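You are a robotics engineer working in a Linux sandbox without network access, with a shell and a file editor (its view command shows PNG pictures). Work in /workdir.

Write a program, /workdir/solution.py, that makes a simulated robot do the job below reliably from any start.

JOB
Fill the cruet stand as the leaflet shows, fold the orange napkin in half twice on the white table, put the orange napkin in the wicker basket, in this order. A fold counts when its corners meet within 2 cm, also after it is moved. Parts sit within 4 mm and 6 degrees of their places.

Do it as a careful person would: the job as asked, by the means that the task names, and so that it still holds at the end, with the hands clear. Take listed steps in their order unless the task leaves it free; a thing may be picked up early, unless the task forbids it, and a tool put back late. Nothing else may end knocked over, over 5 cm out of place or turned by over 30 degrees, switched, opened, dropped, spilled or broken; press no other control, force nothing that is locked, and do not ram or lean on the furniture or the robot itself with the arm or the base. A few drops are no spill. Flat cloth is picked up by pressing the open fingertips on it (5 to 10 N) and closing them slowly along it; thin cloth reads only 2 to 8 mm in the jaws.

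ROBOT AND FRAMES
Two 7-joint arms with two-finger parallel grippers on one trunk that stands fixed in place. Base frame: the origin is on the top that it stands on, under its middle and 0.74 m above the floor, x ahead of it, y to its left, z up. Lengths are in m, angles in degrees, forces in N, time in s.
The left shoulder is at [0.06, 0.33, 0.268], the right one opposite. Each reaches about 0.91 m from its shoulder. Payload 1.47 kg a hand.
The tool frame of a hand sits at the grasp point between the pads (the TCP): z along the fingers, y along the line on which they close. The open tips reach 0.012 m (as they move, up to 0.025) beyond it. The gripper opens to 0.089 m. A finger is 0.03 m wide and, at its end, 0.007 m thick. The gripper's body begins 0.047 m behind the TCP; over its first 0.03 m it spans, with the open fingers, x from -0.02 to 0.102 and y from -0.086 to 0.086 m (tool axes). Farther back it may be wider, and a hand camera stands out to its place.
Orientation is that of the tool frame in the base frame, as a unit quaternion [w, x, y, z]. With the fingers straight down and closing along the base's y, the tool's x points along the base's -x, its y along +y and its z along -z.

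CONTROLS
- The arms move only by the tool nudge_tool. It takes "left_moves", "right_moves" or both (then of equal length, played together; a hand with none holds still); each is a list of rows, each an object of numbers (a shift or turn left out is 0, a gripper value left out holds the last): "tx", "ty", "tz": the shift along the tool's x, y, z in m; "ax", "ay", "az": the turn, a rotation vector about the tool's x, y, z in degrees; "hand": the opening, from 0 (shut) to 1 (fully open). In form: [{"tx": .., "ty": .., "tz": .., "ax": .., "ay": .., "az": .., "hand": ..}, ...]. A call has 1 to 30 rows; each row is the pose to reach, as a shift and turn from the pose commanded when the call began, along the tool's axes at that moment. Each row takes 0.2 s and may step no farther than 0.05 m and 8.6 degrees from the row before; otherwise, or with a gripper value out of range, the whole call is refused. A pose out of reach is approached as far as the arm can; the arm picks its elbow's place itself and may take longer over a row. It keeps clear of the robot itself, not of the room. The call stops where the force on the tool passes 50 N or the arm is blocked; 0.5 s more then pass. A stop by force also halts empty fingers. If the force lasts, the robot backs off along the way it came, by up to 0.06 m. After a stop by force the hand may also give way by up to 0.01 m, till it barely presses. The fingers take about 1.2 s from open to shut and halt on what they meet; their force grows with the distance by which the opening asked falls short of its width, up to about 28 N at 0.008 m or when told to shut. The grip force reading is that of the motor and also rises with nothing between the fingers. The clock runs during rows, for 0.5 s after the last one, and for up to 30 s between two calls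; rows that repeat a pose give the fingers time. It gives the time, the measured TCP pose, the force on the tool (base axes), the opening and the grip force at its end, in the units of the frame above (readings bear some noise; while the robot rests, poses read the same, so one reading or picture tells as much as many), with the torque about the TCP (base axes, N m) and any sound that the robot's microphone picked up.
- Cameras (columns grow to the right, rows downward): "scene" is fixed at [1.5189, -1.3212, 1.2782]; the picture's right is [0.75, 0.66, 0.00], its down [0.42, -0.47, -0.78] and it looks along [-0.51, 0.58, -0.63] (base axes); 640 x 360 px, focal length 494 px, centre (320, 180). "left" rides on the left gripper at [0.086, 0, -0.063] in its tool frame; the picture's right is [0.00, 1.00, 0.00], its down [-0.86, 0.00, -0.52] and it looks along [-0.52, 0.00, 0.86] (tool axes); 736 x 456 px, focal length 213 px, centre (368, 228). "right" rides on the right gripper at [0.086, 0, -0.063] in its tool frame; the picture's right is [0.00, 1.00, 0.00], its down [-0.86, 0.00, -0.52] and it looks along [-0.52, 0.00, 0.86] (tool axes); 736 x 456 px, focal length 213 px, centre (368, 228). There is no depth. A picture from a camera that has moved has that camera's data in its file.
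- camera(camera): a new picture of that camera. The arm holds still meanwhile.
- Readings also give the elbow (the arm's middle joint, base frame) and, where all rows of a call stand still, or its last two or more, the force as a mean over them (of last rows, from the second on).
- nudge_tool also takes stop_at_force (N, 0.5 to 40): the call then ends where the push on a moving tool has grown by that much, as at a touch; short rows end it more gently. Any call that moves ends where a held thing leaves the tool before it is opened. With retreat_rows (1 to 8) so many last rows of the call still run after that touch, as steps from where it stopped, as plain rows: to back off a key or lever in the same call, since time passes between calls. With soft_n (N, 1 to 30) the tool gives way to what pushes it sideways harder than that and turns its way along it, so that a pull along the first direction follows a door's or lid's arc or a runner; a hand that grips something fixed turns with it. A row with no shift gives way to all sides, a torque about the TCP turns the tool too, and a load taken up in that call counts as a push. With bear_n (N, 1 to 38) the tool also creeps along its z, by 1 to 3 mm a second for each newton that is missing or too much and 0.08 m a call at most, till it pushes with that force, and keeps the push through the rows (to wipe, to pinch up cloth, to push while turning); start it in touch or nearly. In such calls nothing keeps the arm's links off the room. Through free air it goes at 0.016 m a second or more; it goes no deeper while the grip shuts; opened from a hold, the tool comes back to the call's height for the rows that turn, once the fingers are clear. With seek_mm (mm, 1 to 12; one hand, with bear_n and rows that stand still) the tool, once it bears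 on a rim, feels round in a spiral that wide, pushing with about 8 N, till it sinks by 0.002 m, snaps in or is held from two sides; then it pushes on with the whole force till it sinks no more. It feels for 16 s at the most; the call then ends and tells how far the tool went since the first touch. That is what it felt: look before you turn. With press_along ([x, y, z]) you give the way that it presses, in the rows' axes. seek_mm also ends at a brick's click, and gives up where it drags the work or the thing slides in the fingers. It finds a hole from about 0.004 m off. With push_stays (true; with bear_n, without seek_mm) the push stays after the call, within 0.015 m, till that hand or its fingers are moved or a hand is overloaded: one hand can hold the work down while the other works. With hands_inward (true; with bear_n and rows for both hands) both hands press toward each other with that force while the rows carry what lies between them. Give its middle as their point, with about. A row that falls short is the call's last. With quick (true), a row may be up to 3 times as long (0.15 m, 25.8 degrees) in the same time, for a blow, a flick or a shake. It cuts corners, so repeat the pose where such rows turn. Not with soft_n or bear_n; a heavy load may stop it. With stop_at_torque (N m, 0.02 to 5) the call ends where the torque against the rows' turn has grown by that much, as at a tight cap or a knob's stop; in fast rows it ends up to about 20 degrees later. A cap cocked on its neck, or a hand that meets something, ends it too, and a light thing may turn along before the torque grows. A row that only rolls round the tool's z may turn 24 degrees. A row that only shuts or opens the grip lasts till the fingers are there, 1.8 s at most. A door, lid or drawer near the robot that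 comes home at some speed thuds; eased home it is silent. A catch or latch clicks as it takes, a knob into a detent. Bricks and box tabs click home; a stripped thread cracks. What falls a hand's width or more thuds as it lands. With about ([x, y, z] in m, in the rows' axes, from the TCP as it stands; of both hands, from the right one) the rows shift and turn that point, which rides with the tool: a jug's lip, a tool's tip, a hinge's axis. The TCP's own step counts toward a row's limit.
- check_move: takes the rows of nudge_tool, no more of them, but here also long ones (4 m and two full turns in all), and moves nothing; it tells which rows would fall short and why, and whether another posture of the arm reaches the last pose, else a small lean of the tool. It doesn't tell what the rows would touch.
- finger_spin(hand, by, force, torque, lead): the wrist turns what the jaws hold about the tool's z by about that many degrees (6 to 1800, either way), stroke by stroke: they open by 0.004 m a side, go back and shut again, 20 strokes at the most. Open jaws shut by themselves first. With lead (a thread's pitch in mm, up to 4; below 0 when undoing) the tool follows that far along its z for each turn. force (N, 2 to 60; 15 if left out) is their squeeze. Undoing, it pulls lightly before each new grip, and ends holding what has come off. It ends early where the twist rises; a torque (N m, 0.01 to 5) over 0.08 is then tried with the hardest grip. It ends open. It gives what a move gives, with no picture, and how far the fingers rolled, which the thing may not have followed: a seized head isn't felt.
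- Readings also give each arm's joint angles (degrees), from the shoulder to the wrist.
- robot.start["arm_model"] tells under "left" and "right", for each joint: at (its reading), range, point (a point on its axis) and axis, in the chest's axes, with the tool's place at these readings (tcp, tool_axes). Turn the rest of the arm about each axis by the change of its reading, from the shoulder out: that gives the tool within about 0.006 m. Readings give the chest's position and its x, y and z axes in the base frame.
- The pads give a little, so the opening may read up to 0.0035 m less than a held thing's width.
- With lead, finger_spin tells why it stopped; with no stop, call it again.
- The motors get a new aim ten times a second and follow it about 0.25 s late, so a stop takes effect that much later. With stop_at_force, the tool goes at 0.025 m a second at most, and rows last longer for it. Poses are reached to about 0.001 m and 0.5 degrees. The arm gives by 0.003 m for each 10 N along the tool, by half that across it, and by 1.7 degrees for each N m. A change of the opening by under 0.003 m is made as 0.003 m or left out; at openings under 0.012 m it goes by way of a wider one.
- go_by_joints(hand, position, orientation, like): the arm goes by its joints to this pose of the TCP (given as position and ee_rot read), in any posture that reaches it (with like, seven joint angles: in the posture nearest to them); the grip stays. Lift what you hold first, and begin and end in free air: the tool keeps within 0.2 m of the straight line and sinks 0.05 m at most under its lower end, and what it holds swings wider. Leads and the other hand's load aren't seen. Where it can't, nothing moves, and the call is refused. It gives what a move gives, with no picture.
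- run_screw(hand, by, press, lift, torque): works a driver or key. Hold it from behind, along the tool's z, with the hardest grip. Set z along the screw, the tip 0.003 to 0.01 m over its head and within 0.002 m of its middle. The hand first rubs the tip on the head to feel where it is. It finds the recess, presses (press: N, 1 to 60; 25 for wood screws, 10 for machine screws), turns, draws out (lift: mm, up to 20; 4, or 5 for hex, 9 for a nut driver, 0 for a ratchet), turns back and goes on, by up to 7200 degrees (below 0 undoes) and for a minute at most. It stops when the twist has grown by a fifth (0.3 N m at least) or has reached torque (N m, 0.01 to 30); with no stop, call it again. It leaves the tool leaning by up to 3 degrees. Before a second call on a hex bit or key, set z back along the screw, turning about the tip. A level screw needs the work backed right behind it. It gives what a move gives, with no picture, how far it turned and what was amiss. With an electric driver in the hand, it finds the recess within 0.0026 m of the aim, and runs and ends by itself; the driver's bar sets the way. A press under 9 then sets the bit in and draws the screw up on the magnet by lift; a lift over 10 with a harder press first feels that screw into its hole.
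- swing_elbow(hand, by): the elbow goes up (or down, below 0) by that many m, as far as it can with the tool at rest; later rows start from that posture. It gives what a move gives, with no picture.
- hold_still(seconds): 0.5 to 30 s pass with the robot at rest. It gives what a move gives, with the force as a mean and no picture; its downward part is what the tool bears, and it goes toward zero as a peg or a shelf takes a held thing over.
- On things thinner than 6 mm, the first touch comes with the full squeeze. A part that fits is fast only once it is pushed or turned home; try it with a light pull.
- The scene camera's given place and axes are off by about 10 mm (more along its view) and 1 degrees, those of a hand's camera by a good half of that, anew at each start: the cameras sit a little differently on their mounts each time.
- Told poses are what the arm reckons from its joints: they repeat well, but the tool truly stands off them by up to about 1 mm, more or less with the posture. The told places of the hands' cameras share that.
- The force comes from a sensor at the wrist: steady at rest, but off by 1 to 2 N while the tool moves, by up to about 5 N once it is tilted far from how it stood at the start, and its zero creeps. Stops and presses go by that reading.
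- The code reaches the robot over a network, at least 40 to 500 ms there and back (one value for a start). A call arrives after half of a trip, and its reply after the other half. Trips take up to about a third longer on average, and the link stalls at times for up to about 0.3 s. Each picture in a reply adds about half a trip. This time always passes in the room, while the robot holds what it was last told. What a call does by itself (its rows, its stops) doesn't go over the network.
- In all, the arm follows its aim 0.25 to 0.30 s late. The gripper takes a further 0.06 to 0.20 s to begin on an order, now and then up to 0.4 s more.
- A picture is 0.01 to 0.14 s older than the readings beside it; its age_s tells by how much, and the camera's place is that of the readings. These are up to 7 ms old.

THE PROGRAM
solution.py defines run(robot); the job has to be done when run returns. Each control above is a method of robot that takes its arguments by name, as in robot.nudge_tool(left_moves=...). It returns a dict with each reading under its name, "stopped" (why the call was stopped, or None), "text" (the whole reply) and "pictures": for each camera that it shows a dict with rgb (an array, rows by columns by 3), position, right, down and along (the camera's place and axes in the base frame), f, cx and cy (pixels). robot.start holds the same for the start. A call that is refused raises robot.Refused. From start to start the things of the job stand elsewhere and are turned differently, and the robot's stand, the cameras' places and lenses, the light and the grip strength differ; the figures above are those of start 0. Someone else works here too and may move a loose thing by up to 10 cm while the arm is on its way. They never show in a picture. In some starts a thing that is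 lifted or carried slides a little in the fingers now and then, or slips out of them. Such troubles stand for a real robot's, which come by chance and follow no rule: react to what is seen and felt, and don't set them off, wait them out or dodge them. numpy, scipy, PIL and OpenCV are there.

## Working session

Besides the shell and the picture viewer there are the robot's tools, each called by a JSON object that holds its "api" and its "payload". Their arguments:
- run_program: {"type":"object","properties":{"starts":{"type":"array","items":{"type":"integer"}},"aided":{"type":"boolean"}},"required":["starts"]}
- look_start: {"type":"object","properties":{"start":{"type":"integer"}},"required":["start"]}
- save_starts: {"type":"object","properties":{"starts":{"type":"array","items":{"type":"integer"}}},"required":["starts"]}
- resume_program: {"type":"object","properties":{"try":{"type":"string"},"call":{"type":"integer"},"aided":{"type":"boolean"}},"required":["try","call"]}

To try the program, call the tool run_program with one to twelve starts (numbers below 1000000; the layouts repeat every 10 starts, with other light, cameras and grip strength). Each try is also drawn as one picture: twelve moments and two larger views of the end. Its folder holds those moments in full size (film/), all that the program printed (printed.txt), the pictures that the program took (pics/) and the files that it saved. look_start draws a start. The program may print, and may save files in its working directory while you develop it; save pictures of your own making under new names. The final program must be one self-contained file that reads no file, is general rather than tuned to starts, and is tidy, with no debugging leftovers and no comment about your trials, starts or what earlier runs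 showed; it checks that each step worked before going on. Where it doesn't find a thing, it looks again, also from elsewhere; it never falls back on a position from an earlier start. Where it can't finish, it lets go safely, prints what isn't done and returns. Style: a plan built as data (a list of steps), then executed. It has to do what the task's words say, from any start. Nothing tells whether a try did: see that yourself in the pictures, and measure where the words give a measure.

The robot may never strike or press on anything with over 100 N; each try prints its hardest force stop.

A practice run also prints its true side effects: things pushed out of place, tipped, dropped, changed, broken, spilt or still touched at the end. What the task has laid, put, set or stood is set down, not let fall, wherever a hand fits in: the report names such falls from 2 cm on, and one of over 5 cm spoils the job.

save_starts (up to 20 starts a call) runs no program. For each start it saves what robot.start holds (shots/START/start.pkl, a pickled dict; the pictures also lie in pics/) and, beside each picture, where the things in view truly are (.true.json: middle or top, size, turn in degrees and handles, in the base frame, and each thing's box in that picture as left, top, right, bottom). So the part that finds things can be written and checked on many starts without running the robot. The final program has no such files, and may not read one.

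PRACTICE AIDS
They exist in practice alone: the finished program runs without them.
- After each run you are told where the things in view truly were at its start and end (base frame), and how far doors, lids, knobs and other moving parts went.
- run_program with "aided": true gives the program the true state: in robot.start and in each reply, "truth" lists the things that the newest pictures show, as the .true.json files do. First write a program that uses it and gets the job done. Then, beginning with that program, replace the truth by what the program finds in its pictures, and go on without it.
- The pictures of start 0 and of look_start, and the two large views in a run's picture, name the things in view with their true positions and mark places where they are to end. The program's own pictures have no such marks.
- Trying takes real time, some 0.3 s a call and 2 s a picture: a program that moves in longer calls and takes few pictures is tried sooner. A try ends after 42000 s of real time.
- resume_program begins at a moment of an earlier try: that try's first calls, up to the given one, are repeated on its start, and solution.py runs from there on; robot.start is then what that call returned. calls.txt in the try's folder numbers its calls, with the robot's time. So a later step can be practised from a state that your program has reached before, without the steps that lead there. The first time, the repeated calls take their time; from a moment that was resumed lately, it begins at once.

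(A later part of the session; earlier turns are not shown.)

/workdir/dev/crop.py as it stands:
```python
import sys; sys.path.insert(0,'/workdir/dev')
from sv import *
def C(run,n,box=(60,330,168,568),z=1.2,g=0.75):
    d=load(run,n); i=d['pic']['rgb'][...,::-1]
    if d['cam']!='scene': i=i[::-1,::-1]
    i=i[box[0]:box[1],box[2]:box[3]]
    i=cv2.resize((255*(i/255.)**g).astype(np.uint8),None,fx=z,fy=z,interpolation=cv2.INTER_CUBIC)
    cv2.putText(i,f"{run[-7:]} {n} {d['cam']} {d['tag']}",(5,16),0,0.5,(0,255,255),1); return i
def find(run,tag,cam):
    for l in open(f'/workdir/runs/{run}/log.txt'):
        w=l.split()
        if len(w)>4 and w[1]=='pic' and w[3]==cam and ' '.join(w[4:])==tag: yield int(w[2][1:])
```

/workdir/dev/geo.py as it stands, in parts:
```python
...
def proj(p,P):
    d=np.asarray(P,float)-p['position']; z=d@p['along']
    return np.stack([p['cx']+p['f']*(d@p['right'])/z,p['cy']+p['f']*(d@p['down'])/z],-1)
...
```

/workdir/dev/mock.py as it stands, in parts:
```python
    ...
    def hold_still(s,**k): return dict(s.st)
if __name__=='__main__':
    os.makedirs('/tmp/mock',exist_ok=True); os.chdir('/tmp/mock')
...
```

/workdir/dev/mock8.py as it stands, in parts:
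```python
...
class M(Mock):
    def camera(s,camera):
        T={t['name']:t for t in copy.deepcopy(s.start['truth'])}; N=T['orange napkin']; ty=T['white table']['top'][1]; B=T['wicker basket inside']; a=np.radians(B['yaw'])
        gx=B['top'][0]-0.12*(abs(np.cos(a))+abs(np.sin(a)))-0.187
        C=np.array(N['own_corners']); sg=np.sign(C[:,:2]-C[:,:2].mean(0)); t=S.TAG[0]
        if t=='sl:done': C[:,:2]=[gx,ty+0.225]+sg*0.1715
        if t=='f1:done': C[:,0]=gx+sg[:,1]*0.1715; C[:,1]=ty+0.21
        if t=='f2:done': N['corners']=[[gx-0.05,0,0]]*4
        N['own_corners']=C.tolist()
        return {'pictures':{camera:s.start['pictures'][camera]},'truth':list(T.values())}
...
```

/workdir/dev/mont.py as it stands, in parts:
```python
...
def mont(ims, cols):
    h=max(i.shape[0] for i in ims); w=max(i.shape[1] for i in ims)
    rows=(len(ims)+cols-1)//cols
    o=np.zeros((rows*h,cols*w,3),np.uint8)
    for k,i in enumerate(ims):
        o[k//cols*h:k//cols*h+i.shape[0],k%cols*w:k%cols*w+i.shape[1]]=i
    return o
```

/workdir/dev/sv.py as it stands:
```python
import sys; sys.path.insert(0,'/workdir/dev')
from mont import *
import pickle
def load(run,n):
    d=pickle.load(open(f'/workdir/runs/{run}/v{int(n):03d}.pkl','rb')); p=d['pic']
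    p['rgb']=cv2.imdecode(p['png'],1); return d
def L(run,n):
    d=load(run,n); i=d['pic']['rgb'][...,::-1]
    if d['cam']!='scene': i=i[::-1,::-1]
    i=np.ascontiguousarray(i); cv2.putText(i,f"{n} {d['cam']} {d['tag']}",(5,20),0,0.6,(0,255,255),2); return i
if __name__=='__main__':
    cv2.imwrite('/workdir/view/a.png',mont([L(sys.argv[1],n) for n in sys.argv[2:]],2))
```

{"api": "run_program", "payload": {"starts": [0,1,2,3,4,5,6,7,8,9], "aided": true}}

```text
start 0: the program ran to its end; ended at 106 s after 66 calls; force stops 0; side effects: none; picture: runs/010_start0/film.png
truly, at the start (base frame, m): cruet stand middle [0.485, -0.145, 0.082], turned 90.0 degrees; table oil bottle middle [0.676, -0.338, 0.068], turned 81.0 degrees; green sauce bottle middle [0.765, -0.353, 0.068], turned 81.0 degrees; table vinegar bottle middle [0.587, -0.323, 0.068], turned 81.0 degrees; table salt shaker middle [0.629, -0.406, 0.037], turned 81.0 degrees; table pepper shaker middle [0.767, -0.429, 0.037], turned 81.0 degrees; table paprika shaker middle [0.56, -0.394, 0.037], turned 81.0 degrees; toothpick holder middle [0.698, -0.418, 0.037], turned 81.0 degrees; orange napkin middle [0.663, 0.375, 0.0], its own corners [[0.838, 0.196, 0.001], [0.839, 0.54, 0.001], [0.497, 0.547, 0.001], [0.496, 0.203, 0.001]], 100% lying open; white table top [0.39, -0.025, 0.0], turned 90.0 degrees; wicker basket inside top [0.7, 0.006, 0.004], turned 94.0 degrees; cruet leaflet middle [0.229, -0.368, 0.133], turned 86.0 degrees
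truly, at the end (base frame, m): cruet stand middle [0.485, -0.145, 0.082], turned 90.0 degrees; table oil bottle middle [0.676, -0.338, 0.068], turned 81.0 degrees; green sauce bottle middle [0.765, -0.353, 0.068], turned 81.0 degrees; table vinegar bottle middle [0.587, -0.323, 0.068], turned 81.0 degrees; table salt shaker middle [0.629, -0.406, 0.037], turned 81.0 degrees; table pepper shaker middle [0.767, -0.429, 0.037], turned 81.0 degrees; table paprika shaker middle [0.56, -0.394, 0.037], turned 81.0 degrees; toothpick holder middle [0.698, -0.418, 0.037], turned 81.0 degrees; orange napkin middle [0.715, -0.031, 0.018], its own corners [[0.764, -0.028, 0.005], [0.76, -0.099, 0.006], [0.772, 0.096, 0.005], [0.721, 0.074, 0.006]], 34% lying open; white table top [0.39, -0.025, 0.0], turned 90.0 degrees; wicker basket inside top [0.7, 0.006, 0.004], turned 94.0 degrees; wicker basket middle [0.7, 0.006, 0.019], turned 94.0 degrees; brown cruet tray middle [0.671, -0.37, 0.006], turned 81.0 degrees
truly, parts that move: burger press plunger slides from 0 (shut) to 85 (open) mm: -0 at the start, -0 to -0 on the way, -0 at the end; salad spinner lid turns from 0 (shut) to 105 (open) degrees: -0 at the start, -0 to -0 on the way, -0 at the end; salad spinner basket turns from 0 (shut) to 360 (open) degrees: -0 at the start, -0 to -0 on the way, -0 at the end
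(0.0, 0.04, 0.04, 7, 25, 0, 0.01, 0)
slide [-2.  2.] [1. 1. 1. 1.] 0.004 [5, 344, 0] [-1, 342, 0] [342, -7, 0] [336, -9, 0]
 pinch [[0.0024, 0.0024], [0.0024, 0.0024], [0.0024, 0.0024]]
 hang [-17, 8, 1] [-3, 9, 2]
 laid [12, 1, 1] [14, -1, 0]
fold1 [12, 1, 1] [14, -1, 0] 0.016
 pinch [[0.002, 0.002], [0.002, 0.002], [0.002, 0.002]]
 hang [-45, 9, 1] [-45, -49, -25] [35, -110, -25]
 laid [-63, 1, 0] [-19, -67, 0] [5, -136, 0]
fold2 [-65, 2, 0] [-22, -66, 0] [1, -134, 0]
 regrip [0.002, 0.0016]
 hang [-28, 4, 5] [-38, -161, -54] [18, -219, -40]
 laid [-51, -22, 1] [-8, -124, 0] [-12, -194, 1]
basket [-51, -22, 1] [-8, -124, 0] [-12, -195, 1] 0.064

start 1: the program ran to its end; ended at 63 s after 28 calls; force stops 0; side effects: basket napkin is still touched; picture: runs/010_start1/film.png
truly, at the start (base frame, m): cruet stand middle [0.485, -0.045, 0.082], turned 90.0 degrees; table oil bottle middle [0.684, -0.261, 0.068], turned 88.0 degrees; green sauce bottle middle [0.774, -0.265, 0.068], turned 88.0 degrees; table vinegar bottle middle [0.594, -0.257, 0.068], turned 88.0 degrees; table salt shaker middle [0.646, -0.334, 0.037], turned 88.0 degrees; table pepper shaker middle [0.785, -0.34, 0.037], turned 88.0 degrees; table paprika shaker middle [0.576, -0.331, 0.037], turned 88.0 degrees; toothpick holder middle [0.716, -0.337, 0.037], turned 88.0 degrees; orange napkin middle [0.612, 0.437, 0.0], its own corners [[0.8, 0.272, 0.001], [0.774, 0.615, 0.001], [0.433, 0.595, 0.001], [0.459, 0.252, 0.001]], 100% lying open; white table top [0.39, 0.075, 0.0], turned 90.0 degrees; wicker basket inside top [0.693, 0.087, 0.004], turned 91.0 degrees; cruet leaflet middle [0.27, -0.297, 0.133], turned 90.0 degrees
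truly, at the end (base frame, m): cruet stand middle [0.485, -0.045, 0.082], turned 90.0 degrees; table oil bottle middle [0.684, -0.261, 0.068], turned 88.0 degrees; green sauce bottle middle [0.774, -0.265, 0.068], turned 88.0 degrees; table vinegar bottle middle [0.594, -0.257, 0.068], turned 88.0 degrees; table salt shaker middle [0.646, -0.334, 0.037], turned 88.0 degrees; table pepper shaker middle [0.785, -0.34, 0.037], turned 88.0 degrees; table paprika shaker middle [0.576, -0.331, 0.037], turned 88.0 degrees; toothpick holder middle [0.716, -0.337, 0.037], turned 88.0 degrees; orange napkin middle [0.386, 0.217, 0.004], its own corners [[0.206, 0.296, 0.001], [0.548, 0.296, 0.001], [0.56, 0.297, 0.001], [0.217, 0.297, 0.002]], 50% lying open; white table top [0.39, 0.075, 0.0], turned 90.0 degrees; wicker basket inside top [0.693, 0.087, 0.004], turned 91.0 degrees; wicker basket middle [0.693, 0.087, 0.019], turned 91.0 degrees; cruet leaflet middle [0.267, -0.305, 0.133], turned 91.0 degrees
truly, parts that move: burger press plunger slides from 0 (shut) to 85 (open) mm: -0 at the start, -0 to -0 on the way, -0 at the end; salad spinner lid turns from 0 (shut) to 105 (open) degrees: -0 at the start, -0 to -0 on the way, -0 at the end; salad spinner basket turns from 0 (shut) to 360 (open) degrees: -0 at the start, -0 to -0 on the way, -0 at the end
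(0.1, 0.044, 0.044, 7, 25, 0, 0.01, 1)
slide [-11.  10.] [1. 1. 1. 1.] 0.008 [-35, 334, 0] [-37, 342, 0] [341, 26, 0] [339, 34, 0]
 pinch [[0.0021, 0.0024], [0.0021, 0.0024], [0.0021, 0.0024]]
 hang [-14, 8, 1] [-10, 8, 2]
TROUBLE f1:turned stopped in row 15 (right hand): the arm was blocked; the commanded pose is now the measured one

start 2: the program ran to its end; ended at 134 s after 72 calls; force stops 0; side effects: none; picture: runs/010_start2/film.png
truly, at the start (base frame, m): cruet stand middle [0.485, -0.249, 0.082], turned 91.0 degrees; table oil bottle middle [0.639, -0.441, 0.068], turned 93.0 degrees; green sauce bottle middle [0.729, -0.436, 0.068], turned 93.0 degrees; table vinegar bottle middle [0.549, -0.446, 0.068], turned 93.0 degrees; table salt shaker middle [0.608, -0.518, 0.037], turned 93.0 degrees; table pepper shaker middle [0.748, -0.51, 0.037], turned 93.0 degrees; table paprika shaker middle [0.538, -0.521, 0.037], turned 93.0 degrees; toothpick holder middle [0.678, -0.514, 0.037], turned 93.0 degrees; orange napkin middle [0.619, 0.246, 0.0], its own corners [[0.805, 0.078, 0.001], [0.784, 0.421, 0.001], [0.442, 0.407, 0.001], [0.463, 0.064, 0.001]], 100% lying open; white table top [0.39, -0.125, 0.0], turned 90.0 degrees; wicker basket inside top [0.699, -0.117, 0.004], turned 88.0 degrees; cruet leaflet middle [0.239, -0.46, 0.133], turned 93.0 degrees; wicker basket middle [0.699, -0.117, 0.019], turned 88.0 degrees
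truly, at the end (base frame, m): cruet stand middle [0.485, -0.249, 0.082], turned 91.0 degrees; table oil bottle middle [0.639, -0.441, 0.068], turned 93.0 degrees; green sauce bottle middle [0.729, -0.436, 0.068], turned 93.0 degrees; table vinegar bottle middle [0.549, -0.446, 0.068], turned 93.0 degrees; table salt shaker middle [0.608, -0.518, 0.037], turned 93.0 degrees; table pepper shaker middle [0.748, -0.51, 0.037], turned 93.0 degrees; table paprika shaker middle [0.538, -0.521, 0.037], turned 93.0 degrees; toothpick holder middle [0.678, -0.514, 0.037], turned 93.0 degrees; orange napkin middle [0.619, -0.146, 0.032], its own corners [[0.724, -0.133, 0.005], [0.722, -0.141, 0.005], [0.718, -0.097, 0.005], [0.661, -0.103, 0.005]], 23% lying open; white table top [0.39, -0.125, 0.0], turned 90.0 degrees; wicker basket inside top [0.699, -0.117, 0.004], turned 88.0 degrees; wicker basket middle [0.699, -0.117, 0.019], turned 88.0 degrees; brown cruet tray middle [0.641, -0.474, 0.006], turned 93.0 degrees
truly, parts that move: burger press plunger slides from 0 (shut) to 85 (open) mm: -0 at the start, -0 to -0 on the way, -0 at the end; salad spinner lid turns from 0 (shut) to 105 (open) degrees: -0 at the start, -0 to -0 on the way, -0 at the end; salad spinner basket turns from 0 (shut) to 360 (open) degrees: -0 at the start, -0 to -0 on the way, -0 at the end
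(0.0, 0.06, 0.06, 7, 0, 0, 0.01, 1)
slide [-2.  3.] [1. 1. 1. 1.] 0.003 [5, 343, 0] [0, 342, 0] [342, -8, 0] [337, -9, 0]
 pinch [[0.0024, 0.0024], [0.0024, 0.0024], [0.0024, 0.0024]]
 hang [-7, 11, 4] [-44, 10, 4]
 laid [10, 2, 1] [9, 3, 1]
fold1 [10, 1, 1] [8, 4, 1] 0.028
 pinch [[0.0031, 0.0125], [0.0024, 0.0125], [0.0019, 0.0096]]
 hang [-36, 11, 23] [-14, -2, -13] [0, -12, -11]
 laid [-42, 6, -1] [-3, -14, -1] [3, -15, 0]
fold2 [-41, 6, 0] [-3, -14, 0] [3, -15, 1] 0.033 spine -0.01788516115340838
 pinch [[0.0031, 0.0029], [0.0031, 0.0029], [0.0031, 0.0029]]
 hang [-41, -34, -15] [-33, -39, -40] [-31, -45, -36]
 laid [-49, -43, 0] [28, -40, 0] [28, -45, 0]
basket [-56, -6, 0] [6, -36, 0] [5, -44, 0] 0.113

start 3: the program ran to its end; ended at 118 s after 67 calls; force stops 0; side effects: none; picture: runs/010_start3/film.png
truly, at the start (base frame, m): cruet stand middle [0.466, 0.052, 0.082], turned 91.0 degrees; table oil bottle middle [0.665, -0.168, 0.068], turned 87.0 degrees; green sauce bottle middle [0.755, -0.174, 0.068], turned 87.0 degrees; table vinegar bottle middle [0.575, -0.163, 0.068], turned 87.0 degrees; table salt shaker middle [0.626, -0.241, 0.037], turned 87.0 degrees; table pepper shaker middle [0.766, -0.249, 0.037], turned 87.0 degrees; table paprika shaker middle [0.556, -0.237, 0.037], turned 87.0 degrees; toothpick holder middle [0.696, -0.245, 0.037], turned 87.0 degrees; orange napkin middle [0.645, 0.561, 0.0], its own corners [[0.838, 0.402, 0.001], [0.802, 0.743, 0.001], [0.461, 0.714, 0.001], [0.497, 0.372, 0.001]], 100% lying open; white table top [0.39, 0.175, 0.0], turned 90.0 degrees; wicker basket inside top [0.71, 0.126, 0.004], turned 93.0 degrees
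truly, at the end (base frame, m): cruet stand middle [0.466, 0.052, 0.082], turned 91.0 degrees; table oil bottle middle [0.665, -0.168, 0.068], turned 87.0 degrees; green sauce bottle middle [0.755, -0.174, 0.068], turned 87.0 degrees; table salt shaker middle [0.626, -0.241, 0.037], turned 87.0 degrees; table pepper shaker middle [0.766, -0.249, 0.037], turned 87.0 degrees; toothpick holder middle [0.696, -0.245, 0.037], turned 87.0 degrees; orange napkin middle [0.692, 0.121, 0.009], its own corners [[0.785, 0.177, 0.006], [0.766, 0.206, 0.008], [0.769, 0.208, 0.01], [0.761, 0.207, 0.005]], 28% lying open; white table top [0.39, 0.175, 0.0], turned 90.0 degrees; wicker basket inside top [0.71, 0.126, 0.004], turned 93.0 degrees; wicker basket middle [0.71, 0.126, 0.019], turned 93.0 degrees; brown cruet tray middle [0.663, -0.201, 0.006], turned 87.0 degrees
truly, parts that move: burger press plunger slides from 0 (shut) to 85 (open) mm: -0 at the start, -0 to -0 on the way, -0 at the end; salad spinner lid turns from 0 (shut) to 105 (open) degrees: -0 at the start, -0 to -0 on the way, -0 at the end; salad spinner basket turns from 0 (shut) to 360 (open) degrees: -0 at the start, -0 to -0 on the way, -0 at the end
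(0.1, 0.04, 0.08, 7, 25, 0, 0.016, 0)
slide [-6.  6.] [1. 1. 1. 1.] 0.009 [-21, 334, 0] [-23, 343, 0] [342, 13, 0] [340, 22, 0]
 pinch [[0.0023, 0.002], [0.0023, 0.002], [0.0023, 0.002]]
 hang [-10, 8, 1] [-7, 7, 2]
 laid [13, 3, 1] [14, -1, 0]
fold1 [13, 3, 1] [14, -1, 0] 0.017
 pinch [[0.0031, 0.0031], [0.0031, 0.0031], [0.0031, 0.0031]]
 hang [-42, 9, 2] [-63, -35, -15] [-4, 0, 1]
 laid [-16, -2, -2] [-10, -29, -2] [-5, -3, -1]
fold2 [-16, -1, -1] [-10, -29, -1] [-5, -3, -1]
 regrip [0.0027, 0.0027]
 hang [-10, 8, 1] [-30, -25, -27] [-1, 5, 1]
 laid [-8, -1, -5] [15, -31, -4] [-3, -2, -2]
basket [-8, -1, -5] [16, -31, -4] [-3, -2, -2] 0.03

start 4: the program ran to its end; ended at 55 s after 29 calls; force stops 0; side effects: basket napkin is still touched; picture: runs/010_start4/film.png
truly, at the start (base frame, m): cruet stand middle [0.485, 0.005, 0.082], turned 90.0 degrees; table oil bottle middle [0.636, -0.18, 0.068], turned 98.0 degrees; green sauce bottle middle [0.725, -0.168, 0.068], turned 98.0 degrees; table vinegar bottle middle [0.547, -0.192, 0.068], turned 98.0 degrees; table salt shaker middle [0.611, -0.259, 0.037], turned 98.0 degrees; table pepper shaker middle [0.75, -0.241, 0.037], turned 98.0 degrees; table paprika shaker middle [0.542, -0.269, 0.037], turned 98.0 degrees; toothpick holder middle [0.68, -0.25, 0.037], turned 98.0 degrees; orange napkin middle [0.647, 0.527, 0.0], its own corners [[0.813, 0.339, 0.001], [0.831, 0.683, 0.001], [0.49, 0.707, 0.001], [0.472, 0.363, 0.001]], 100% lying open; white table top [0.39, 0.125, 0.0], turned 90.0 degrees; wicker basket inside top [0.699, 0.159, 0.004], turned 95.0 degrees; cruet leaflet middle [0.252, -0.215, 0.133], turned 87.0 degrees
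truly, at the end (base frame, m): cruet stand middle [0.485, 0.005, 0.082], turned 90.0 degrees; table oil bottle middle [0.636, -0.18, 0.068], turned 98.0 degrees; green sauce bottle middle [0.725, -0.168, 0.068], turned 98.0 degrees; table vinegar bottle middle [0.547, -0.192, 0.068], turned 98.0 degrees; table salt shaker middle [0.611, -0.259, 0.037], turned 98.0 degrees; table pepper shaker middle [0.75, -0.241, 0.037], turned 98.0 degrees; table paprika shaker middle [0.542, -0.269, 0.037], turned 98.0 degrees; toothpick holder middle [0.68, -0.25, 0.037], turned 98.0 degrees; orange napkin middle [0.383, 0.27, 0.014], its own corners [[0.202, 0.339, 0.001], [0.544, 0.341, 0.001], [0.557, 0.344, 0.001], [0.213, 0.343, 0.002]], 44% lying open; white table top [0.39, 0.125, 0.0], turned 90.0 degrees; wicker basket inside top [0.699, 0.159, 0.004], turned 95.0 degrees; wicker basket middle [0.699, 0.159, 0.019], turned 95.0 degrees; cruet leaflet middle [0.246, -0.226, 0.133], turned 89.0 degrees; brown cruet tray middle [0.64, -0.213, 0.006], turned 98.0 degrees
truly, parts that move: burger press plunger slides from 0 (shut) to 85 (open) mm: -0 at the start, -0 to -0 on the way, -0 at the end; salad spinner lid turns from 0 (shut) to 105 (open) degrees: -0 at the start, -0 to -0 on the way, -0 at the end; salad spinner basket turns from 0 (shut) to 360 (open) degrees: -0 at the start, -0 to -0 on the way, -0 at the end
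(0.05, 0.08, 0.04, 10, 25, 0, 0.01, 1)
slide [-2.  4.] [1. 1. 1. 1.] 0.012 [-4, 344, 0] [-17, 344, 0] [343, 5, 0] [330, 5, 0]
 pinch [[0.0027, 0.0027], [0.0027, 0.0027], [0.0027, 0.0027]]
 hang [-9, 11, 0] [-3, 8, 2]
TROUBLE f1:turned stopped in row 12 (right hand): the arm was blocked (forearm on something outside); the commanded pose is now the measured one

start 5: the program ran to its end; ended at 56 s after 27 calls; force stops 0; side effects: basket napkin is still touched; picture: runs/010_start5/film.png
truly, at the start (base frame, m): cruet stand middle [0.485, -0.095, 0.082], turned 90.0 degrees; table oil bottle middle [0.651, -0.292, 0.068], turned 80.0 degrees; green sauce bottle middle [0.739, -0.307, 0.068], turned 80.0 degrees; table vinegar bottle middle [0.562, -0.276, 0.068], turned 80.0 degrees; table salt shaker middle [0.603, -0.36, 0.037], turned 80.0 degrees; table pepper shaker middle [0.741, -0.384, 0.037], turned 80.0 degrees; table paprika shaker middle [0.534, -0.348, 0.037], turned 80.0 degrees; toothpick holder middle [0.672, -0.372, 0.037], turned 80.0 degrees; orange napkin middle [0.665, 0.389, 0.0], its own corners [[0.834, 0.204, 0.001], [0.846, 0.547, 0.001], [0.505, 0.567, 0.001], [0.492, 0.223, 0.001]], 100% lying open; white table top [0.39, 0.025, 0.0], turned 90.0 degrees; wicker basket inside top [0.706, -0.007, 0.004], turned 98.0 degrees; cruet leaflet middle [0.249, -0.325, 0.133], turned 100.0 degrees
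truly, at the end (base frame, m): cruet stand middle [0.485, -0.095, 0.082], turned 90.0 degrees; table oil bottle middle [0.651, -0.292, 0.068], turned 80.0 degrees; green sauce bottle middle [0.739, -0.307, 0.068], turned 80.0 degrees; table vinegar bottle middle [0.562, -0.276, 0.068], turned 80.0 degrees; table salt shaker middle [0.603, -0.36, 0.037], turned 80.0 degrees; table pepper shaker middle [0.741, -0.384, 0.037], turned 80.0 degrees; table paprika shaker middle [0.534, -0.348, 0.037], turned 80.0 degrees; toothpick holder middle [0.672, -0.372, 0.037], turned 80.0 degrees; orange napkin middle [0.383, 0.155, 0.002], its own corners [[0.204, 0.223, 0.001], [0.548, 0.223, 0.001], [0.548, 0.255, 0.001], [0.205, 0.229, 0.001]], 54% lying open; white table top [0.39, 0.025, 0.0], turned 90.0 degrees; wicker basket inside top [0.706, -0.007, 0.004], turned 98.0 degrees; wicker basket middle [0.706, -0.007, 0.019], turned 98.0 degrees; brown cruet tray middle [0.645, -0.324, 0.006], turned 80.0 degrees; cruet leaflet middle [0.243, -0.339, 0.133], turned 101.0 degrees
truly, parts that move: burger press plunger slides from 0 (shut) to 85 (open) mm: -0 at the start, -0 to -0 on the way, -0 at the end; salad spinner lid turns from 0 (shut) to 105 (open) degrees: -0 at the start, -0 to -0 on the way, -0 at the end; salad spinner basket turns from 0 (shut) to 360 (open) degrees: -0 at the start, -0 to -0 on the way, -0 at the end
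(0.1, 0.06, 0.05, 10, 25, 0, 0.007, 0)
slide [-11.  12.] [1. 1. 1. 1.] 0.006 [-31, 337, 0] [-34, 342, 0] [341, 24, 0] [338, 29, 0]
 pinch [[0.0024, 0.006], [0.0019, 0.0019], [0.0019, 0.0019]]
 hang [-30, -3, 7] [-48, -10, -20]
TROUBLE f1:turned stopped in row 14 (right hand): the arm was blocked (forearm on something outside); the commanded pose is now the measured one

start 6: the program ran to its end; ended at 139 s after 72 calls; force stops 0; side effects: none; picture: runs/010_start6/film.png
truly, at the start (base frame, m): cruet stand middle [0.485, -0.145, 0.082], turned 90.0 degrees; table oil bottle middle [0.662, -0.338, 0.068], turned 80.0 degrees; green sauce bottle middle [0.75, -0.353, 0.068], turned 80.0 degrees; table vinegar bottle middle [0.573, -0.323, 0.068], turned 80.0 degrees; table salt shaker middle [0.615, -0.406, 0.037], turned 80.0 degrees; table pepper shaker middle [0.753, -0.429, 0.037], turned 80.0 degrees; table paprika shaker middle [0.546, -0.395, 0.037], turned 80.0 degrees; toothpick holder middle [0.684, -0.418, 0.037], turned 80.0 degrees; orange napkin middle [0.582, 0.348, 0.0], its own corners [[0.793, 0.213, 0.001], [0.716, 0.548, 0.001], [0.381, 0.478, 0.001], [0.458, 0.143, 0.001]], 100% lying open; white table top [0.39, -0.025, 0.0], turned 90.0 degrees; wicker basket inside top [0.693, -0.042, 0.004], turned 92.0 degrees; cruet leaflet middle [0.254, -0.394, 0.133], turned 90.0 degrees
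truly, at the end (base frame, m): cruet stand middle [0.485, -0.145, 0.082], turned 90.0 degrees; table oil bottle middle [0.662, -0.338, 0.068], turned 80.0 degrees; green sauce bottle middle [0.75, -0.353, 0.068], turned 80.0 degrees; table vinegar bottle middle [0.573, -0.323, 0.068], turned 80.0 degrees; table salt shaker middle [0.615, -0.406, 0.037], turned 80.0 degrees; table pepper shaker middle [0.753, -0.429, 0.037], turned 80.0 degrees; table paprika shaker middle [0.546, -0.395, 0.037], turned 80.0 degrees; toothpick holder middle [0.684, -0.418, 0.037], turned 80.0 degrees; orange napkin middle [0.675, -0.057, 0.01], its own corners [[0.778, -0.034, 0.005], [0.768, -0.028, 0.005], [0.778, 0.025, 0.005], [0.74, 0.029, 0.005]], 32% lying open; white table top [0.39, -0.025, 0.0], turned 90.0 degrees; wicker basket inside top [0.693, -0.042, 0.004], turned 92.0 degrees; wicker basket middle [0.693, -0.042, 0.019], turned 92.0 degrees; brown cruet tray middle [0.656, -0.371, 0.006], turned 80.0 degrees
truly, parts that move: burger press plunger slides from 0 (shut) to 85 (open) mm: -0 at the start, -0 to -0 on the way, -0 at the end; salad spinner lid turns from 0 (shut) to 105 (open) degrees: -0 at the start, -0 to -0 on the way, -0 at the end; salad spinner basket turns from 0 (shut) to 360 (open) degrees: -0 at the start, -0 to -0 on the way, -0 at the end
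(0.05, 0.04, 0.06, 5, 0, 0, 0.016, 1)
slide [-4.  3.] [1. 1. 1. 1.] 0.003 [-1, 343, 0] [-8, 343, 0] [343, -1, 0] [336, -1, 0]
 pinch [[0.002, 0.0024], [0.002, 0.0024], [0.002, 0.0024]]
 hang [-2, 10, 2] [-7, 8, 3]
 laid [14, 11, 0] [14, 3, 0]
fold1 [14, 11, 0] [14, 2, 0] 0.017
 pinch [[0.0099, 0.0112], [0.0092, 0.0112], [0.0092, 0.0112]]
 hang [-36, -5, 15] [-26, -27, -1] [-20, -13, -3]
 laid [-40, -15, 0] [-20, -40, 0] [-20, -33, 0]
fold2 [-40, -14, 0] [-20, -39, 0] [-19, -32, 0] 0.035 spine -0.026885161153408332
 pinch [[0.004, 0.0128], [0.0035, 0.0128], [0.0035, 0.0128]]
 hang [-13, 0, 21] [-6, -51, -2] [-16, -42, 6]
 laid [-38, 4, 0] [1, -59, 0] [-9, -53, 0]
basket [-38, 4, 0] [0, -59, 0] [-10, -53, 0] 0.036

start 7: the program ran to its end; ended at 114 s after 65 calls; force stops 0; side effects: none; picture: runs/010_start7/film.png
truly, at the start (base frame, m): cruet stand middle [0.485, -0.145, 0.082], turned 90.0 degrees; table oil bottle middle [0.654, -0.334, 0.068], turned 94.0 degrees; green sauce bottle middle [0.744, -0.328, 0.068], turned 94.0 degrees; table vinegar bottle middle [0.565, -0.341, 0.068], turned 94.0 degrees; table salt shaker middle [0.625, -0.412, 0.037], turned 94.0 degrees; table pepper shaker middle [0.764, -0.402, 0.037], turned 94.0 degrees; table paprika shaker middle [0.555, -0.416, 0.037], turned 94.0 degrees; toothpick holder middle [0.694, -0.407, 0.037], turned 94.0 degrees; orange napkin middle [0.653, 0.349, 0.0], its own corners [[0.836, 0.179, 0.001], [0.821, 0.522, 0.001], [0.479, 0.513, 0.001], [0.494, 0.17, 0.001]], 100% lying open; white table top [0.39, -0.025, 0.0], turned 90.0 degrees; wicker basket inside top [0.694, -0.009, 0.004], turned 88.0 degrees
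truly, at the end (base frame, m): cruet stand middle [0.485, -0.145, 0.082], turned 90.0 degrees; table oil bottle middle [0.654, -0.334, 0.068], turned 94.0 degrees; green sauce bottle middle [0.744, -0.328, 0.068], turned 94.0 degrees; table vinegar bottle middle [0.565, -0.341, 0.068], turned 94.0 degrees; table salt shaker middle [0.625, -0.412, 0.037], turned 94.0 degrees; table pepper shaker middle [0.764, -0.402, 0.037], turned 94.0 degrees; table paprika shaker middle [0.555, -0.416, 0.037], turned 94.0 degrees; toothpick holder middle [0.694, -0.407, 0.037], turned 94.0 degrees; orange napkin middle [0.671, -0.012, 0.011], its own corners [[0.757, 0.035, 0.005], [0.757, 0.055, 0.009], [0.757, 0.072, 0.007], [0.744, 0.064, 0.005]], 28% lying open; white table top [0.39, -0.025, 0.0], turned 90.0 degrees; wicker basket inside top [0.694, -0.009, 0.004], turned 88.0 degrees; wicker basket middle [0.694, -0.009, 0.019], turned 88.0 degrees; brown cruet tray middle [0.657, -0.367, 0.006], turned 94.0 degrees
truly, parts that move: burger press plunger slides from 0 (shut) to 85 (open) mm: -0 at the start, -0 to -0 on the way, -0 at the end; salad spinner lid turns from 0 (shut) to 105 (open) degrees: -0 at the start, -0 to -0 on the way, -0 at the end; salad spinner basket turns from 0 (shut) to 360 (open) degrees: -0 at the start, -0 to -0 on the way, -0 at the end
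(0.1, 0.05, 0.08, 10, 25, 0, 0.01, 0)
slide [-10.   9.] [1. 1. 1. 1.] 0.005 [-27, 337, 0] [-30, 343, 0] [341, 20, 0] [338, 26, 0]
 pinch [[0.0024, 0.0024], [0.0024, 0.0024], [0.0024, 0.0024]]
 hang [-22, 8, 1] [-3, 9, 2]
 laid [12, 0, 1] [12, 1, 0]
fold1 [12, 0, 1] [12, 0, 0] 0.016
 pinch [[0.0032, 0.0036], [0.0032, 0.0028], [0.0032, 0.0028]]
 hang [-17, -11, 0] [-45, -47, -18] [-11, -4, -1]
 laid [-24, -14, -1] [-15, -45, -1] [-3, -12, -1]
fold2 [-24, -14, 0] [-15, -44, 0] [-4, -11, 0]
 regrip [0.0032, 0.0028]
 hang [-24, -14, 1] [-22, -45, -28] [-9, -14, -1]
 laid [-14, -8, -5] [0, -37, -5] [0, -17, 1]
basket [-13, -8, -2] [0, -37, -2] [0, -17, 2] 0.045

start 8: the program ran to its end; ended at 104 s after 22 calls; force stops 0; side effects: basket napkin is still touched; picture: runs/010_start8/film.png
truly, at the start (base frame, m): cruet stand middle [0.472, -0.242, 0.082], turned 89.0 degrees; table oil bottle middle [0.676, -0.435, 0.068], turned 96.0 degrees; green sauce bottle middle [0.765, -0.425, 0.068], turned 96.0 degrees; table vinegar bottle middle [0.586, -0.445, 0.068], turned 96.0 degrees; table salt shaker middle [0.649, -0.514, 0.037], turned 96.0 degrees; table pepper shaker middle [0.788, -0.498, 0.037], turned 96.0 degrees; table paprika shaker middle [0.58, -0.521, 0.037], turned 96.0 degrees; toothpick holder middle [0.719, -0.506, 0.037], turned 96.0 degrees; orange napkin middle [0.638, 0.286, 0.0], its own corners [[0.808, 0.102, 0.001], [0.818, 0.445, 0.001], [0.477, 0.463, 0.001], [0.466, 0.119, 0.001]], 100% lying open; white table top [0.39, -0.125, 0.0], turned 90.0 degrees; wicker basket inside top [0.697, -0.11, 0.004], turned 100.0 degrees; cruet leaflet middle [0.269, -0.472, 0.133], turned 95.0 degrees; wicker basket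 middle [0.697, -0.11, 0.019], turned 100.0 degrees
truly, at the end (base frame, m): cruet stand middle [0.472, -0.242, 0.082], turned 89.0 degrees; table oil bottle middle [0.676, -0.435, 0.068], turned 96.0 degrees; green sauce bottle middle [0.765, -0.425, 0.068], turned 96.0 degrees; table vinegar bottle middle [0.586, -0.445, 0.068], turned 96.0 degrees; table salt shaker middle [0.649, -0.514, 0.037], turned 96.0 degrees; table pepper shaker middle [0.788, -0.498, 0.037], turned 96.0 degrees; table paprika shaker middle [0.58, -0.521, 0.037], turned 96.0 degrees; toothpick holder middle [0.719, -0.506, 0.037], turned 96.0 degrees; orange napkin middle [0.365, 0.104, 0.002], its own corners [[0.502, -0.076, 0.001], [0.503, 0.268, 0.001], [0.236, 0.277, 0.001], [0.235, -0.067, 0.001]], 81% lying open; white table top [0.39, -0.125, 0.0], turned 90.0 degrees; wicker basket inside top [0.697, -0.11, 0.004], turned 100.0 degrees; wicker basket middle [0.697, -0.11, 0.019], turned 100.0 degrees; cruet leaflet middle [0.269, -0.472, 0.133], turned 95.0 degrees
truly, parts that move: burger press plunger slides from 0 (shut) to 85 (open) mm: -0 at the start, -0 to -0 on the way, -0 at the end; salad spinner lid turns from 0 (shut) to 105 (open) degrees: -0 at the start, -0 to -0 on the way, -0 at the end; salad spinner basket turns from 0 (shut) to 360 (open) degrees: -0 at the start, -0 to -0 on the way, -0 at the end
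(0.0, 0.08, 0.044, 14, 25, 0, 0.01, 1)
slide [-0.  2.] [1. 1. 1. 1.] 0.003 [6, 343, 0] [1, 342, 0] [342, -9, 0] [337, -10, 0]
TROUBLE f1:pinched stopped in row 6 (left hand): the held thing left the tool; the commanded pose is now the measured one

start 9: the program ran to its end; ended at 131 s after 73 calls; force stops 0; side effects: none; picture: runs/010_start9/film.png
truly, at the start (base frame, m): cruet stand middle [0.464, -0.236, 0.082], turned 92.0 degrees; table oil bottle middle [0.669, -0.44, 0.068], turned 94.0 degrees; green sauce bottle middle [0.759, -0.433, 0.068], turned 94.0 degrees; table vinegar bottle middle [0.579, -0.446, 0.068], turned 94.0 degrees; table salt shaker middle [0.639, -0.517, 0.037], turned 94.0 degrees; table pepper shaker middle [0.779, -0.507, 0.037], turned 94.0 degrees; table paprika shaker middle [0.57, -0.522, 0.037], turned 94.0 degrees; toothpick holder middle [0.709, -0.512, 0.037], turned 94.0 degrees; orange napkin middle [0.611, 0.243, 0.0], its own corners [[0.772, 0.051, 0.001], [0.798, 0.394, 0.001], [0.458, 0.427, 0.001], [0.432, 0.084, 0.001]], 100% lying open; white table top [0.39, -0.125, 0.0], turned 90.0 degrees; wicker basket inside top [0.706, -0.089, 0.004], turned 88.0 degrees; cruet leaflet middle [0.261, -0.465, 0.133], turned 93.0 degrees
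truly, at the end (base frame, m): cruet stand middle [0.464, -0.236, 0.082], turned 92.0 degrees; table oil bottle middle [0.669, -0.44, 0.068], turned 94.0 degrees; green sauce bottle middle [0.759, -0.433, 0.068], turned 94.0 degrees; table vinegar bottle middle [0.579, -0.446, 0.068], turned 94.0 degrees; table salt shaker middle [0.639, -0.517, 0.037], turned 94.0 degrees; table pepper shaker middle [0.779, -0.507, 0.037], turned 94.0 degrees; table paprika shaker middle [0.57, -0.522, 0.037], turned 94.0 degrees; toothpick holder middle [0.709, -0.512, 0.037], turned 94.0 degrees; orange napkin middle [0.719, -0.097, 0.015], its own corners [[0.75, -0.078, 0.005], [0.775, -0.175, 0.007], [0.757, 0.025, 0.005], [0.754, 0.025, 0.005]], 31% lying open; white table top [0.39, -0.125, 0.0], turned 90.0 degrees; wicker basket inside top [0.706, -0.089, 0.004], turned 88.0 degrees; wicker basket middle [0.706, -0.089, 0.019], turned 88.0 degrees; brown cruet tray middle [0.671, -0.473, 0.006], turned 94.0 degrees
truly, parts that move: burger press plunger slides from 0 (shut) to 85 (open) mm: -0 at the start, -0 to -0 on the way, -0 at the end; salad spinner lid turns from 0 (shut) to 105 (open) degrees: -0 at the start, -0 to -0 on the way, -0 at the end; salad spinner basket turns from 0 (shut) to 360 (open) degrees: -0 at the start, -0 to -0 on the way, -0 at the end
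(0.05, 0.044, 0.04, 5, 25, 0, 0.007, 1)
slide [-2.  3.] [1. 1. 1. 1.] 0.004 [-2, 344, 0] [-8, 343, 0] [342, 0, 0] [336, -1, 0]
 pinch [[0.002, 0.0024], [0.002, 0.0024], [0.002, 0.0024]]
 hang [-22, 13, 0] [-6, 8, 2]
 laid [11, -1, 1] [12, -1, 0]
fold1 [11, -1, 1] [12, -1, 0] 0.016
 pinch [[0.0008, 0.002], [0.0008, 0.002], [0.0008, 0.002]]
 hang [-15, 33, -2] [-145, -63, -20] [90, -50, -20]
 laid [-3, 19, -4] [-130, -111, -4] [-5, -52, -4]
fold2 [-4, 19, -3] [-130, -112, -3] [-6, -53, -3] 0.046 spine -0.003385161153408367
 pinch [[0.004, 0.0036], [0.0032, 0.0036], [0.0016, 0.0036]]
 hang [-33, 13, 4] [-57, -149, -91] [32, -148, -90]
 laid [-2, 0, 0] [-5, -103, 0] [19, -200, 2]
basket [-3, 0, 0] [-7, -103, 0] [18, -200, 2] 0.053
```

```bash
cd /workdir; cat > dev/tags.py <<'E'
import sys; sys.path.insert(0,'/workdir/dev')
from crop import *
# usage: tags.py cols zoom box run:tag:cam ...
cols=int(sys.argv[1]); z=float(sys.argv[2]); box=tuple(map(int,sys.argv[3].split(','))); ims=[]
for a in sys.argv[4:]:
    runs,tags,cams=a.split('/')
    for r in runs.split(',')[1:]:
        run=runs.split(',')[0]+'_start'+r
        for t in tags.split(','):
            for c in cams.split(','):
                for n in find(run,t,{'l':'left','r':'right','s':'scene'}[c]): ims.append(C(run,n,box,z))
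cv2.imwrite('/workdir/view/a.png',mont(ims,cols))
E
python dev/tags.py 4 0.8 100,456,118,618 010,3/f1:up,f1:laid,f1:done/l 010,3/f2:hover/r 010,3/f2:pinched,f2:half/r,l 010,3/f2:up,f2:laid,ca:up,ca:done/l 010,7/f2:half/r,l 010,7/f2:up,f2:laid/l
```

```text
(no output)
```

View /workdir/view/a.png

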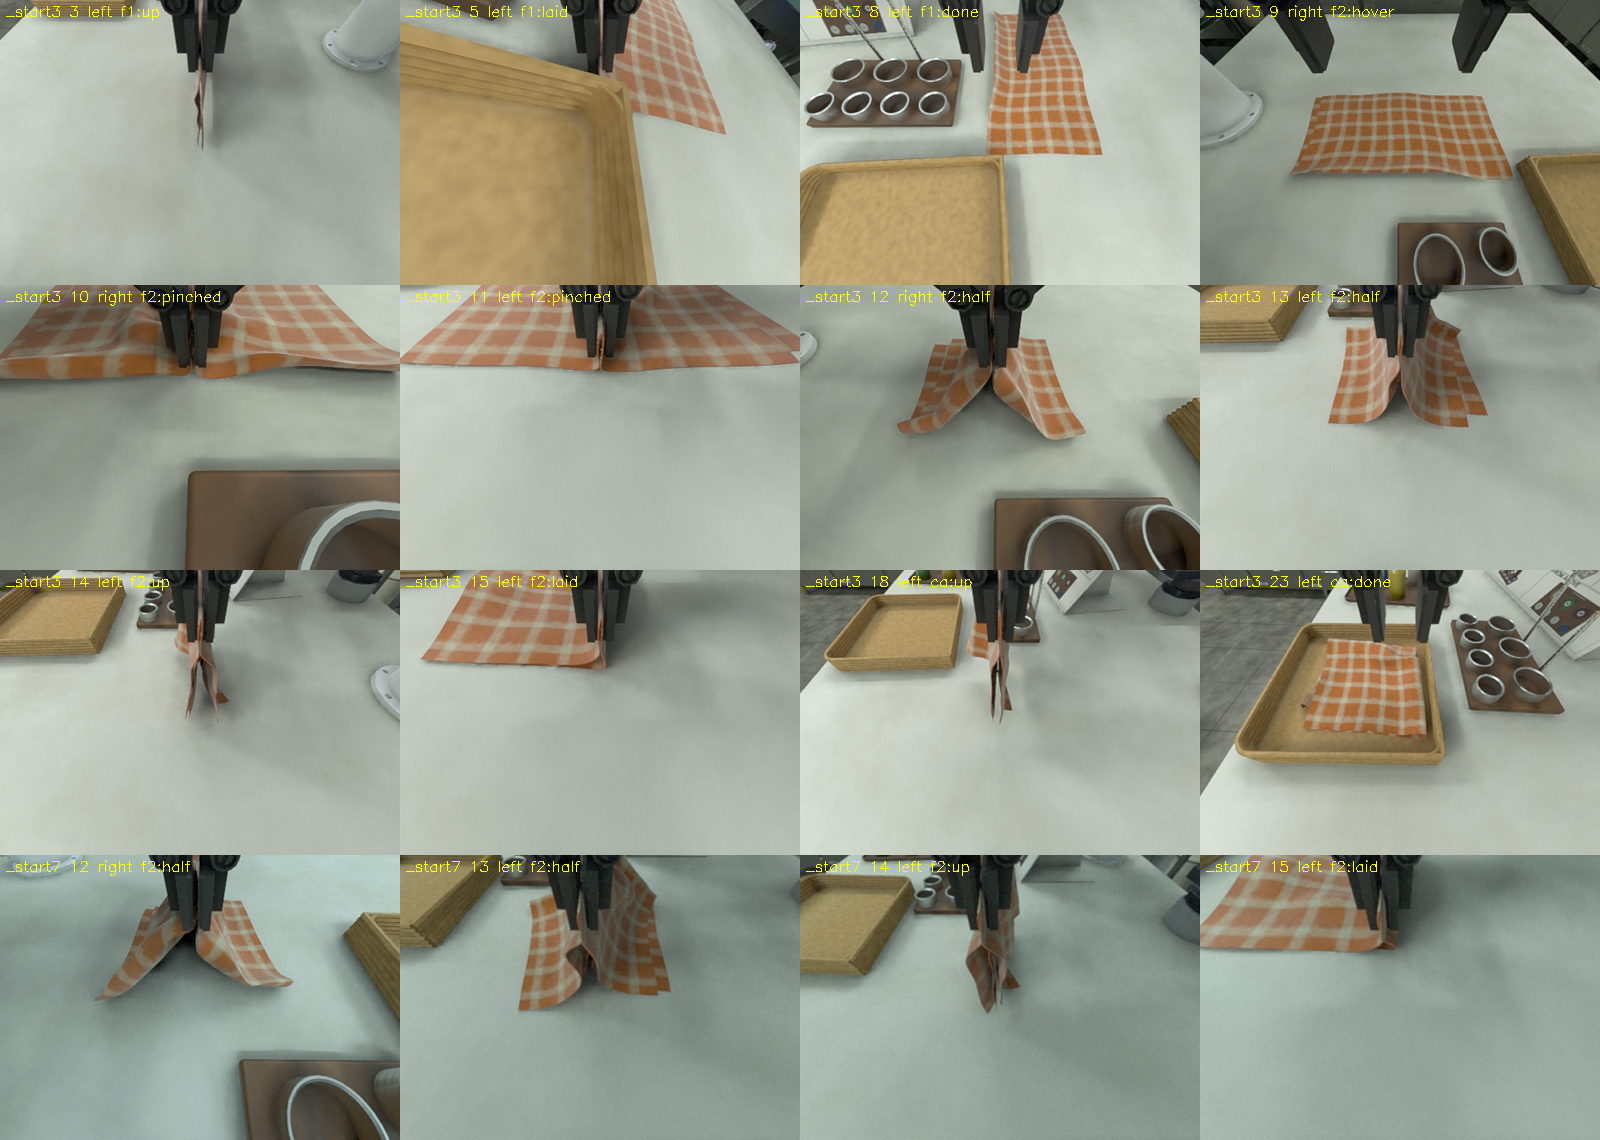

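```bash
cd /workdir
cat dev/geo.py; cat > dev/rect.py <<'E'
import sys; sys.path.insert(0,'/workdir/dev')
from crop import *
def rect(run,n,c=None,half=0.21,px=0.0006,z=0.001,ang=0):
    d=load(run,n); p=d['pic']; T=[t for t in d['truth'] if t['name']=='orange napkin'][0]; K=np.array(T['own_corners'])
    if c is None: c=np.array(T['centre'][:2])
    N=int(2*half/px); v,u=np.mgrid[:N,:N]; a=np.radians(ang); R=np.array([[np.cos(a),-np.sin(a)],[np.sin(a),np.cos(a)]])
    P=np.dstack([np.dstack([half-v*px,half-u*px])@R.T+c,np.full((N,N),z)])-p['position']
    w=P@np.array(p['along']); U=p['cx']+p['f']*(P@np.array(p['right']))/w; V=p['cy']+p['f']*(P@np.array(p['down']))/w
    i=cv2.remap(p['rgb'][...,::-1],(U-0.5).astype('f4'),(V-0.5).astype('f4'),cv2.INTER_CUBIC).copy()
    for j,k in enumerate(K):
        q=(k[:2]-c)@R; xy=(int((half-q[1])/px),int((half-q[0])/px)); cv2.circle(i,xy,3,(255,0,0),1); cv2.putText(i,str(j),xy,0,0.5,(255,0,0),1)
    cv2.putText(i,f"{run[-7:]} {d['cam']} {d['tag']}",(5,16),0,0.5,(0,255,255),1)
    return i
if __name__=='__main__':
    ims=[rect('010_start0',next(find('010_start0','sl:done','left'))),rect('010_start0',next(find('010_start0','f1:done','left')))]
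    cv2.imwrite('/workdir/view/a.png',mont(ims,2))
E
python dev/rect.py
```

```text
import numpy as np, cv2, pickle, json
def proj(p,P):
    d=np.asarray(P,float)-p['position']; z=d@p['along']
    return np.stack([p['cx']+p['f']*(d@p['right'])/z,p['cy']+p['f']*(d@p['down'])/z],-1)
def ray(p,uv):
    uv=np.asarray(uv,float)
    return (uv[...,0:1]-p['cx'])/p['f']*p['right']+(uv[...,1:2]-p['cy'])/p['f']*p['down']+p['along']
def onplane(p,uv,z=0):
    r=ray(p,uv); return p['position']+r*((z-p['position'][2])/r[...,2:3])
def warp(p,o,u,v,W,H,res):
    xs,ys=np.meshgrid((np.arange(W)+.5)*res,(np.arange(H)+.5)*res)
    P=np.asarray(o)+xs[...,None]*np.asarray(u)+ys[...,None]*np.asarray(v)
    uv=proj(p,P).astype(np.float32)-0.5
    return cv2.remap(p['rgb'],uv[...,0],uv[...,1],cv2.INTER_CUBIC)
def truth(s):
    d={}
    for c in ['scene','left','right']:
        for t in json.load(open(f'/workdir/shots/{s}/pics/000_{c}.true.json'))['things']: d[t['name']]=t
    return d
def start(s): return pickle.load(open(f'/workdir/shots/{s}/start.pkl','rb'))
```

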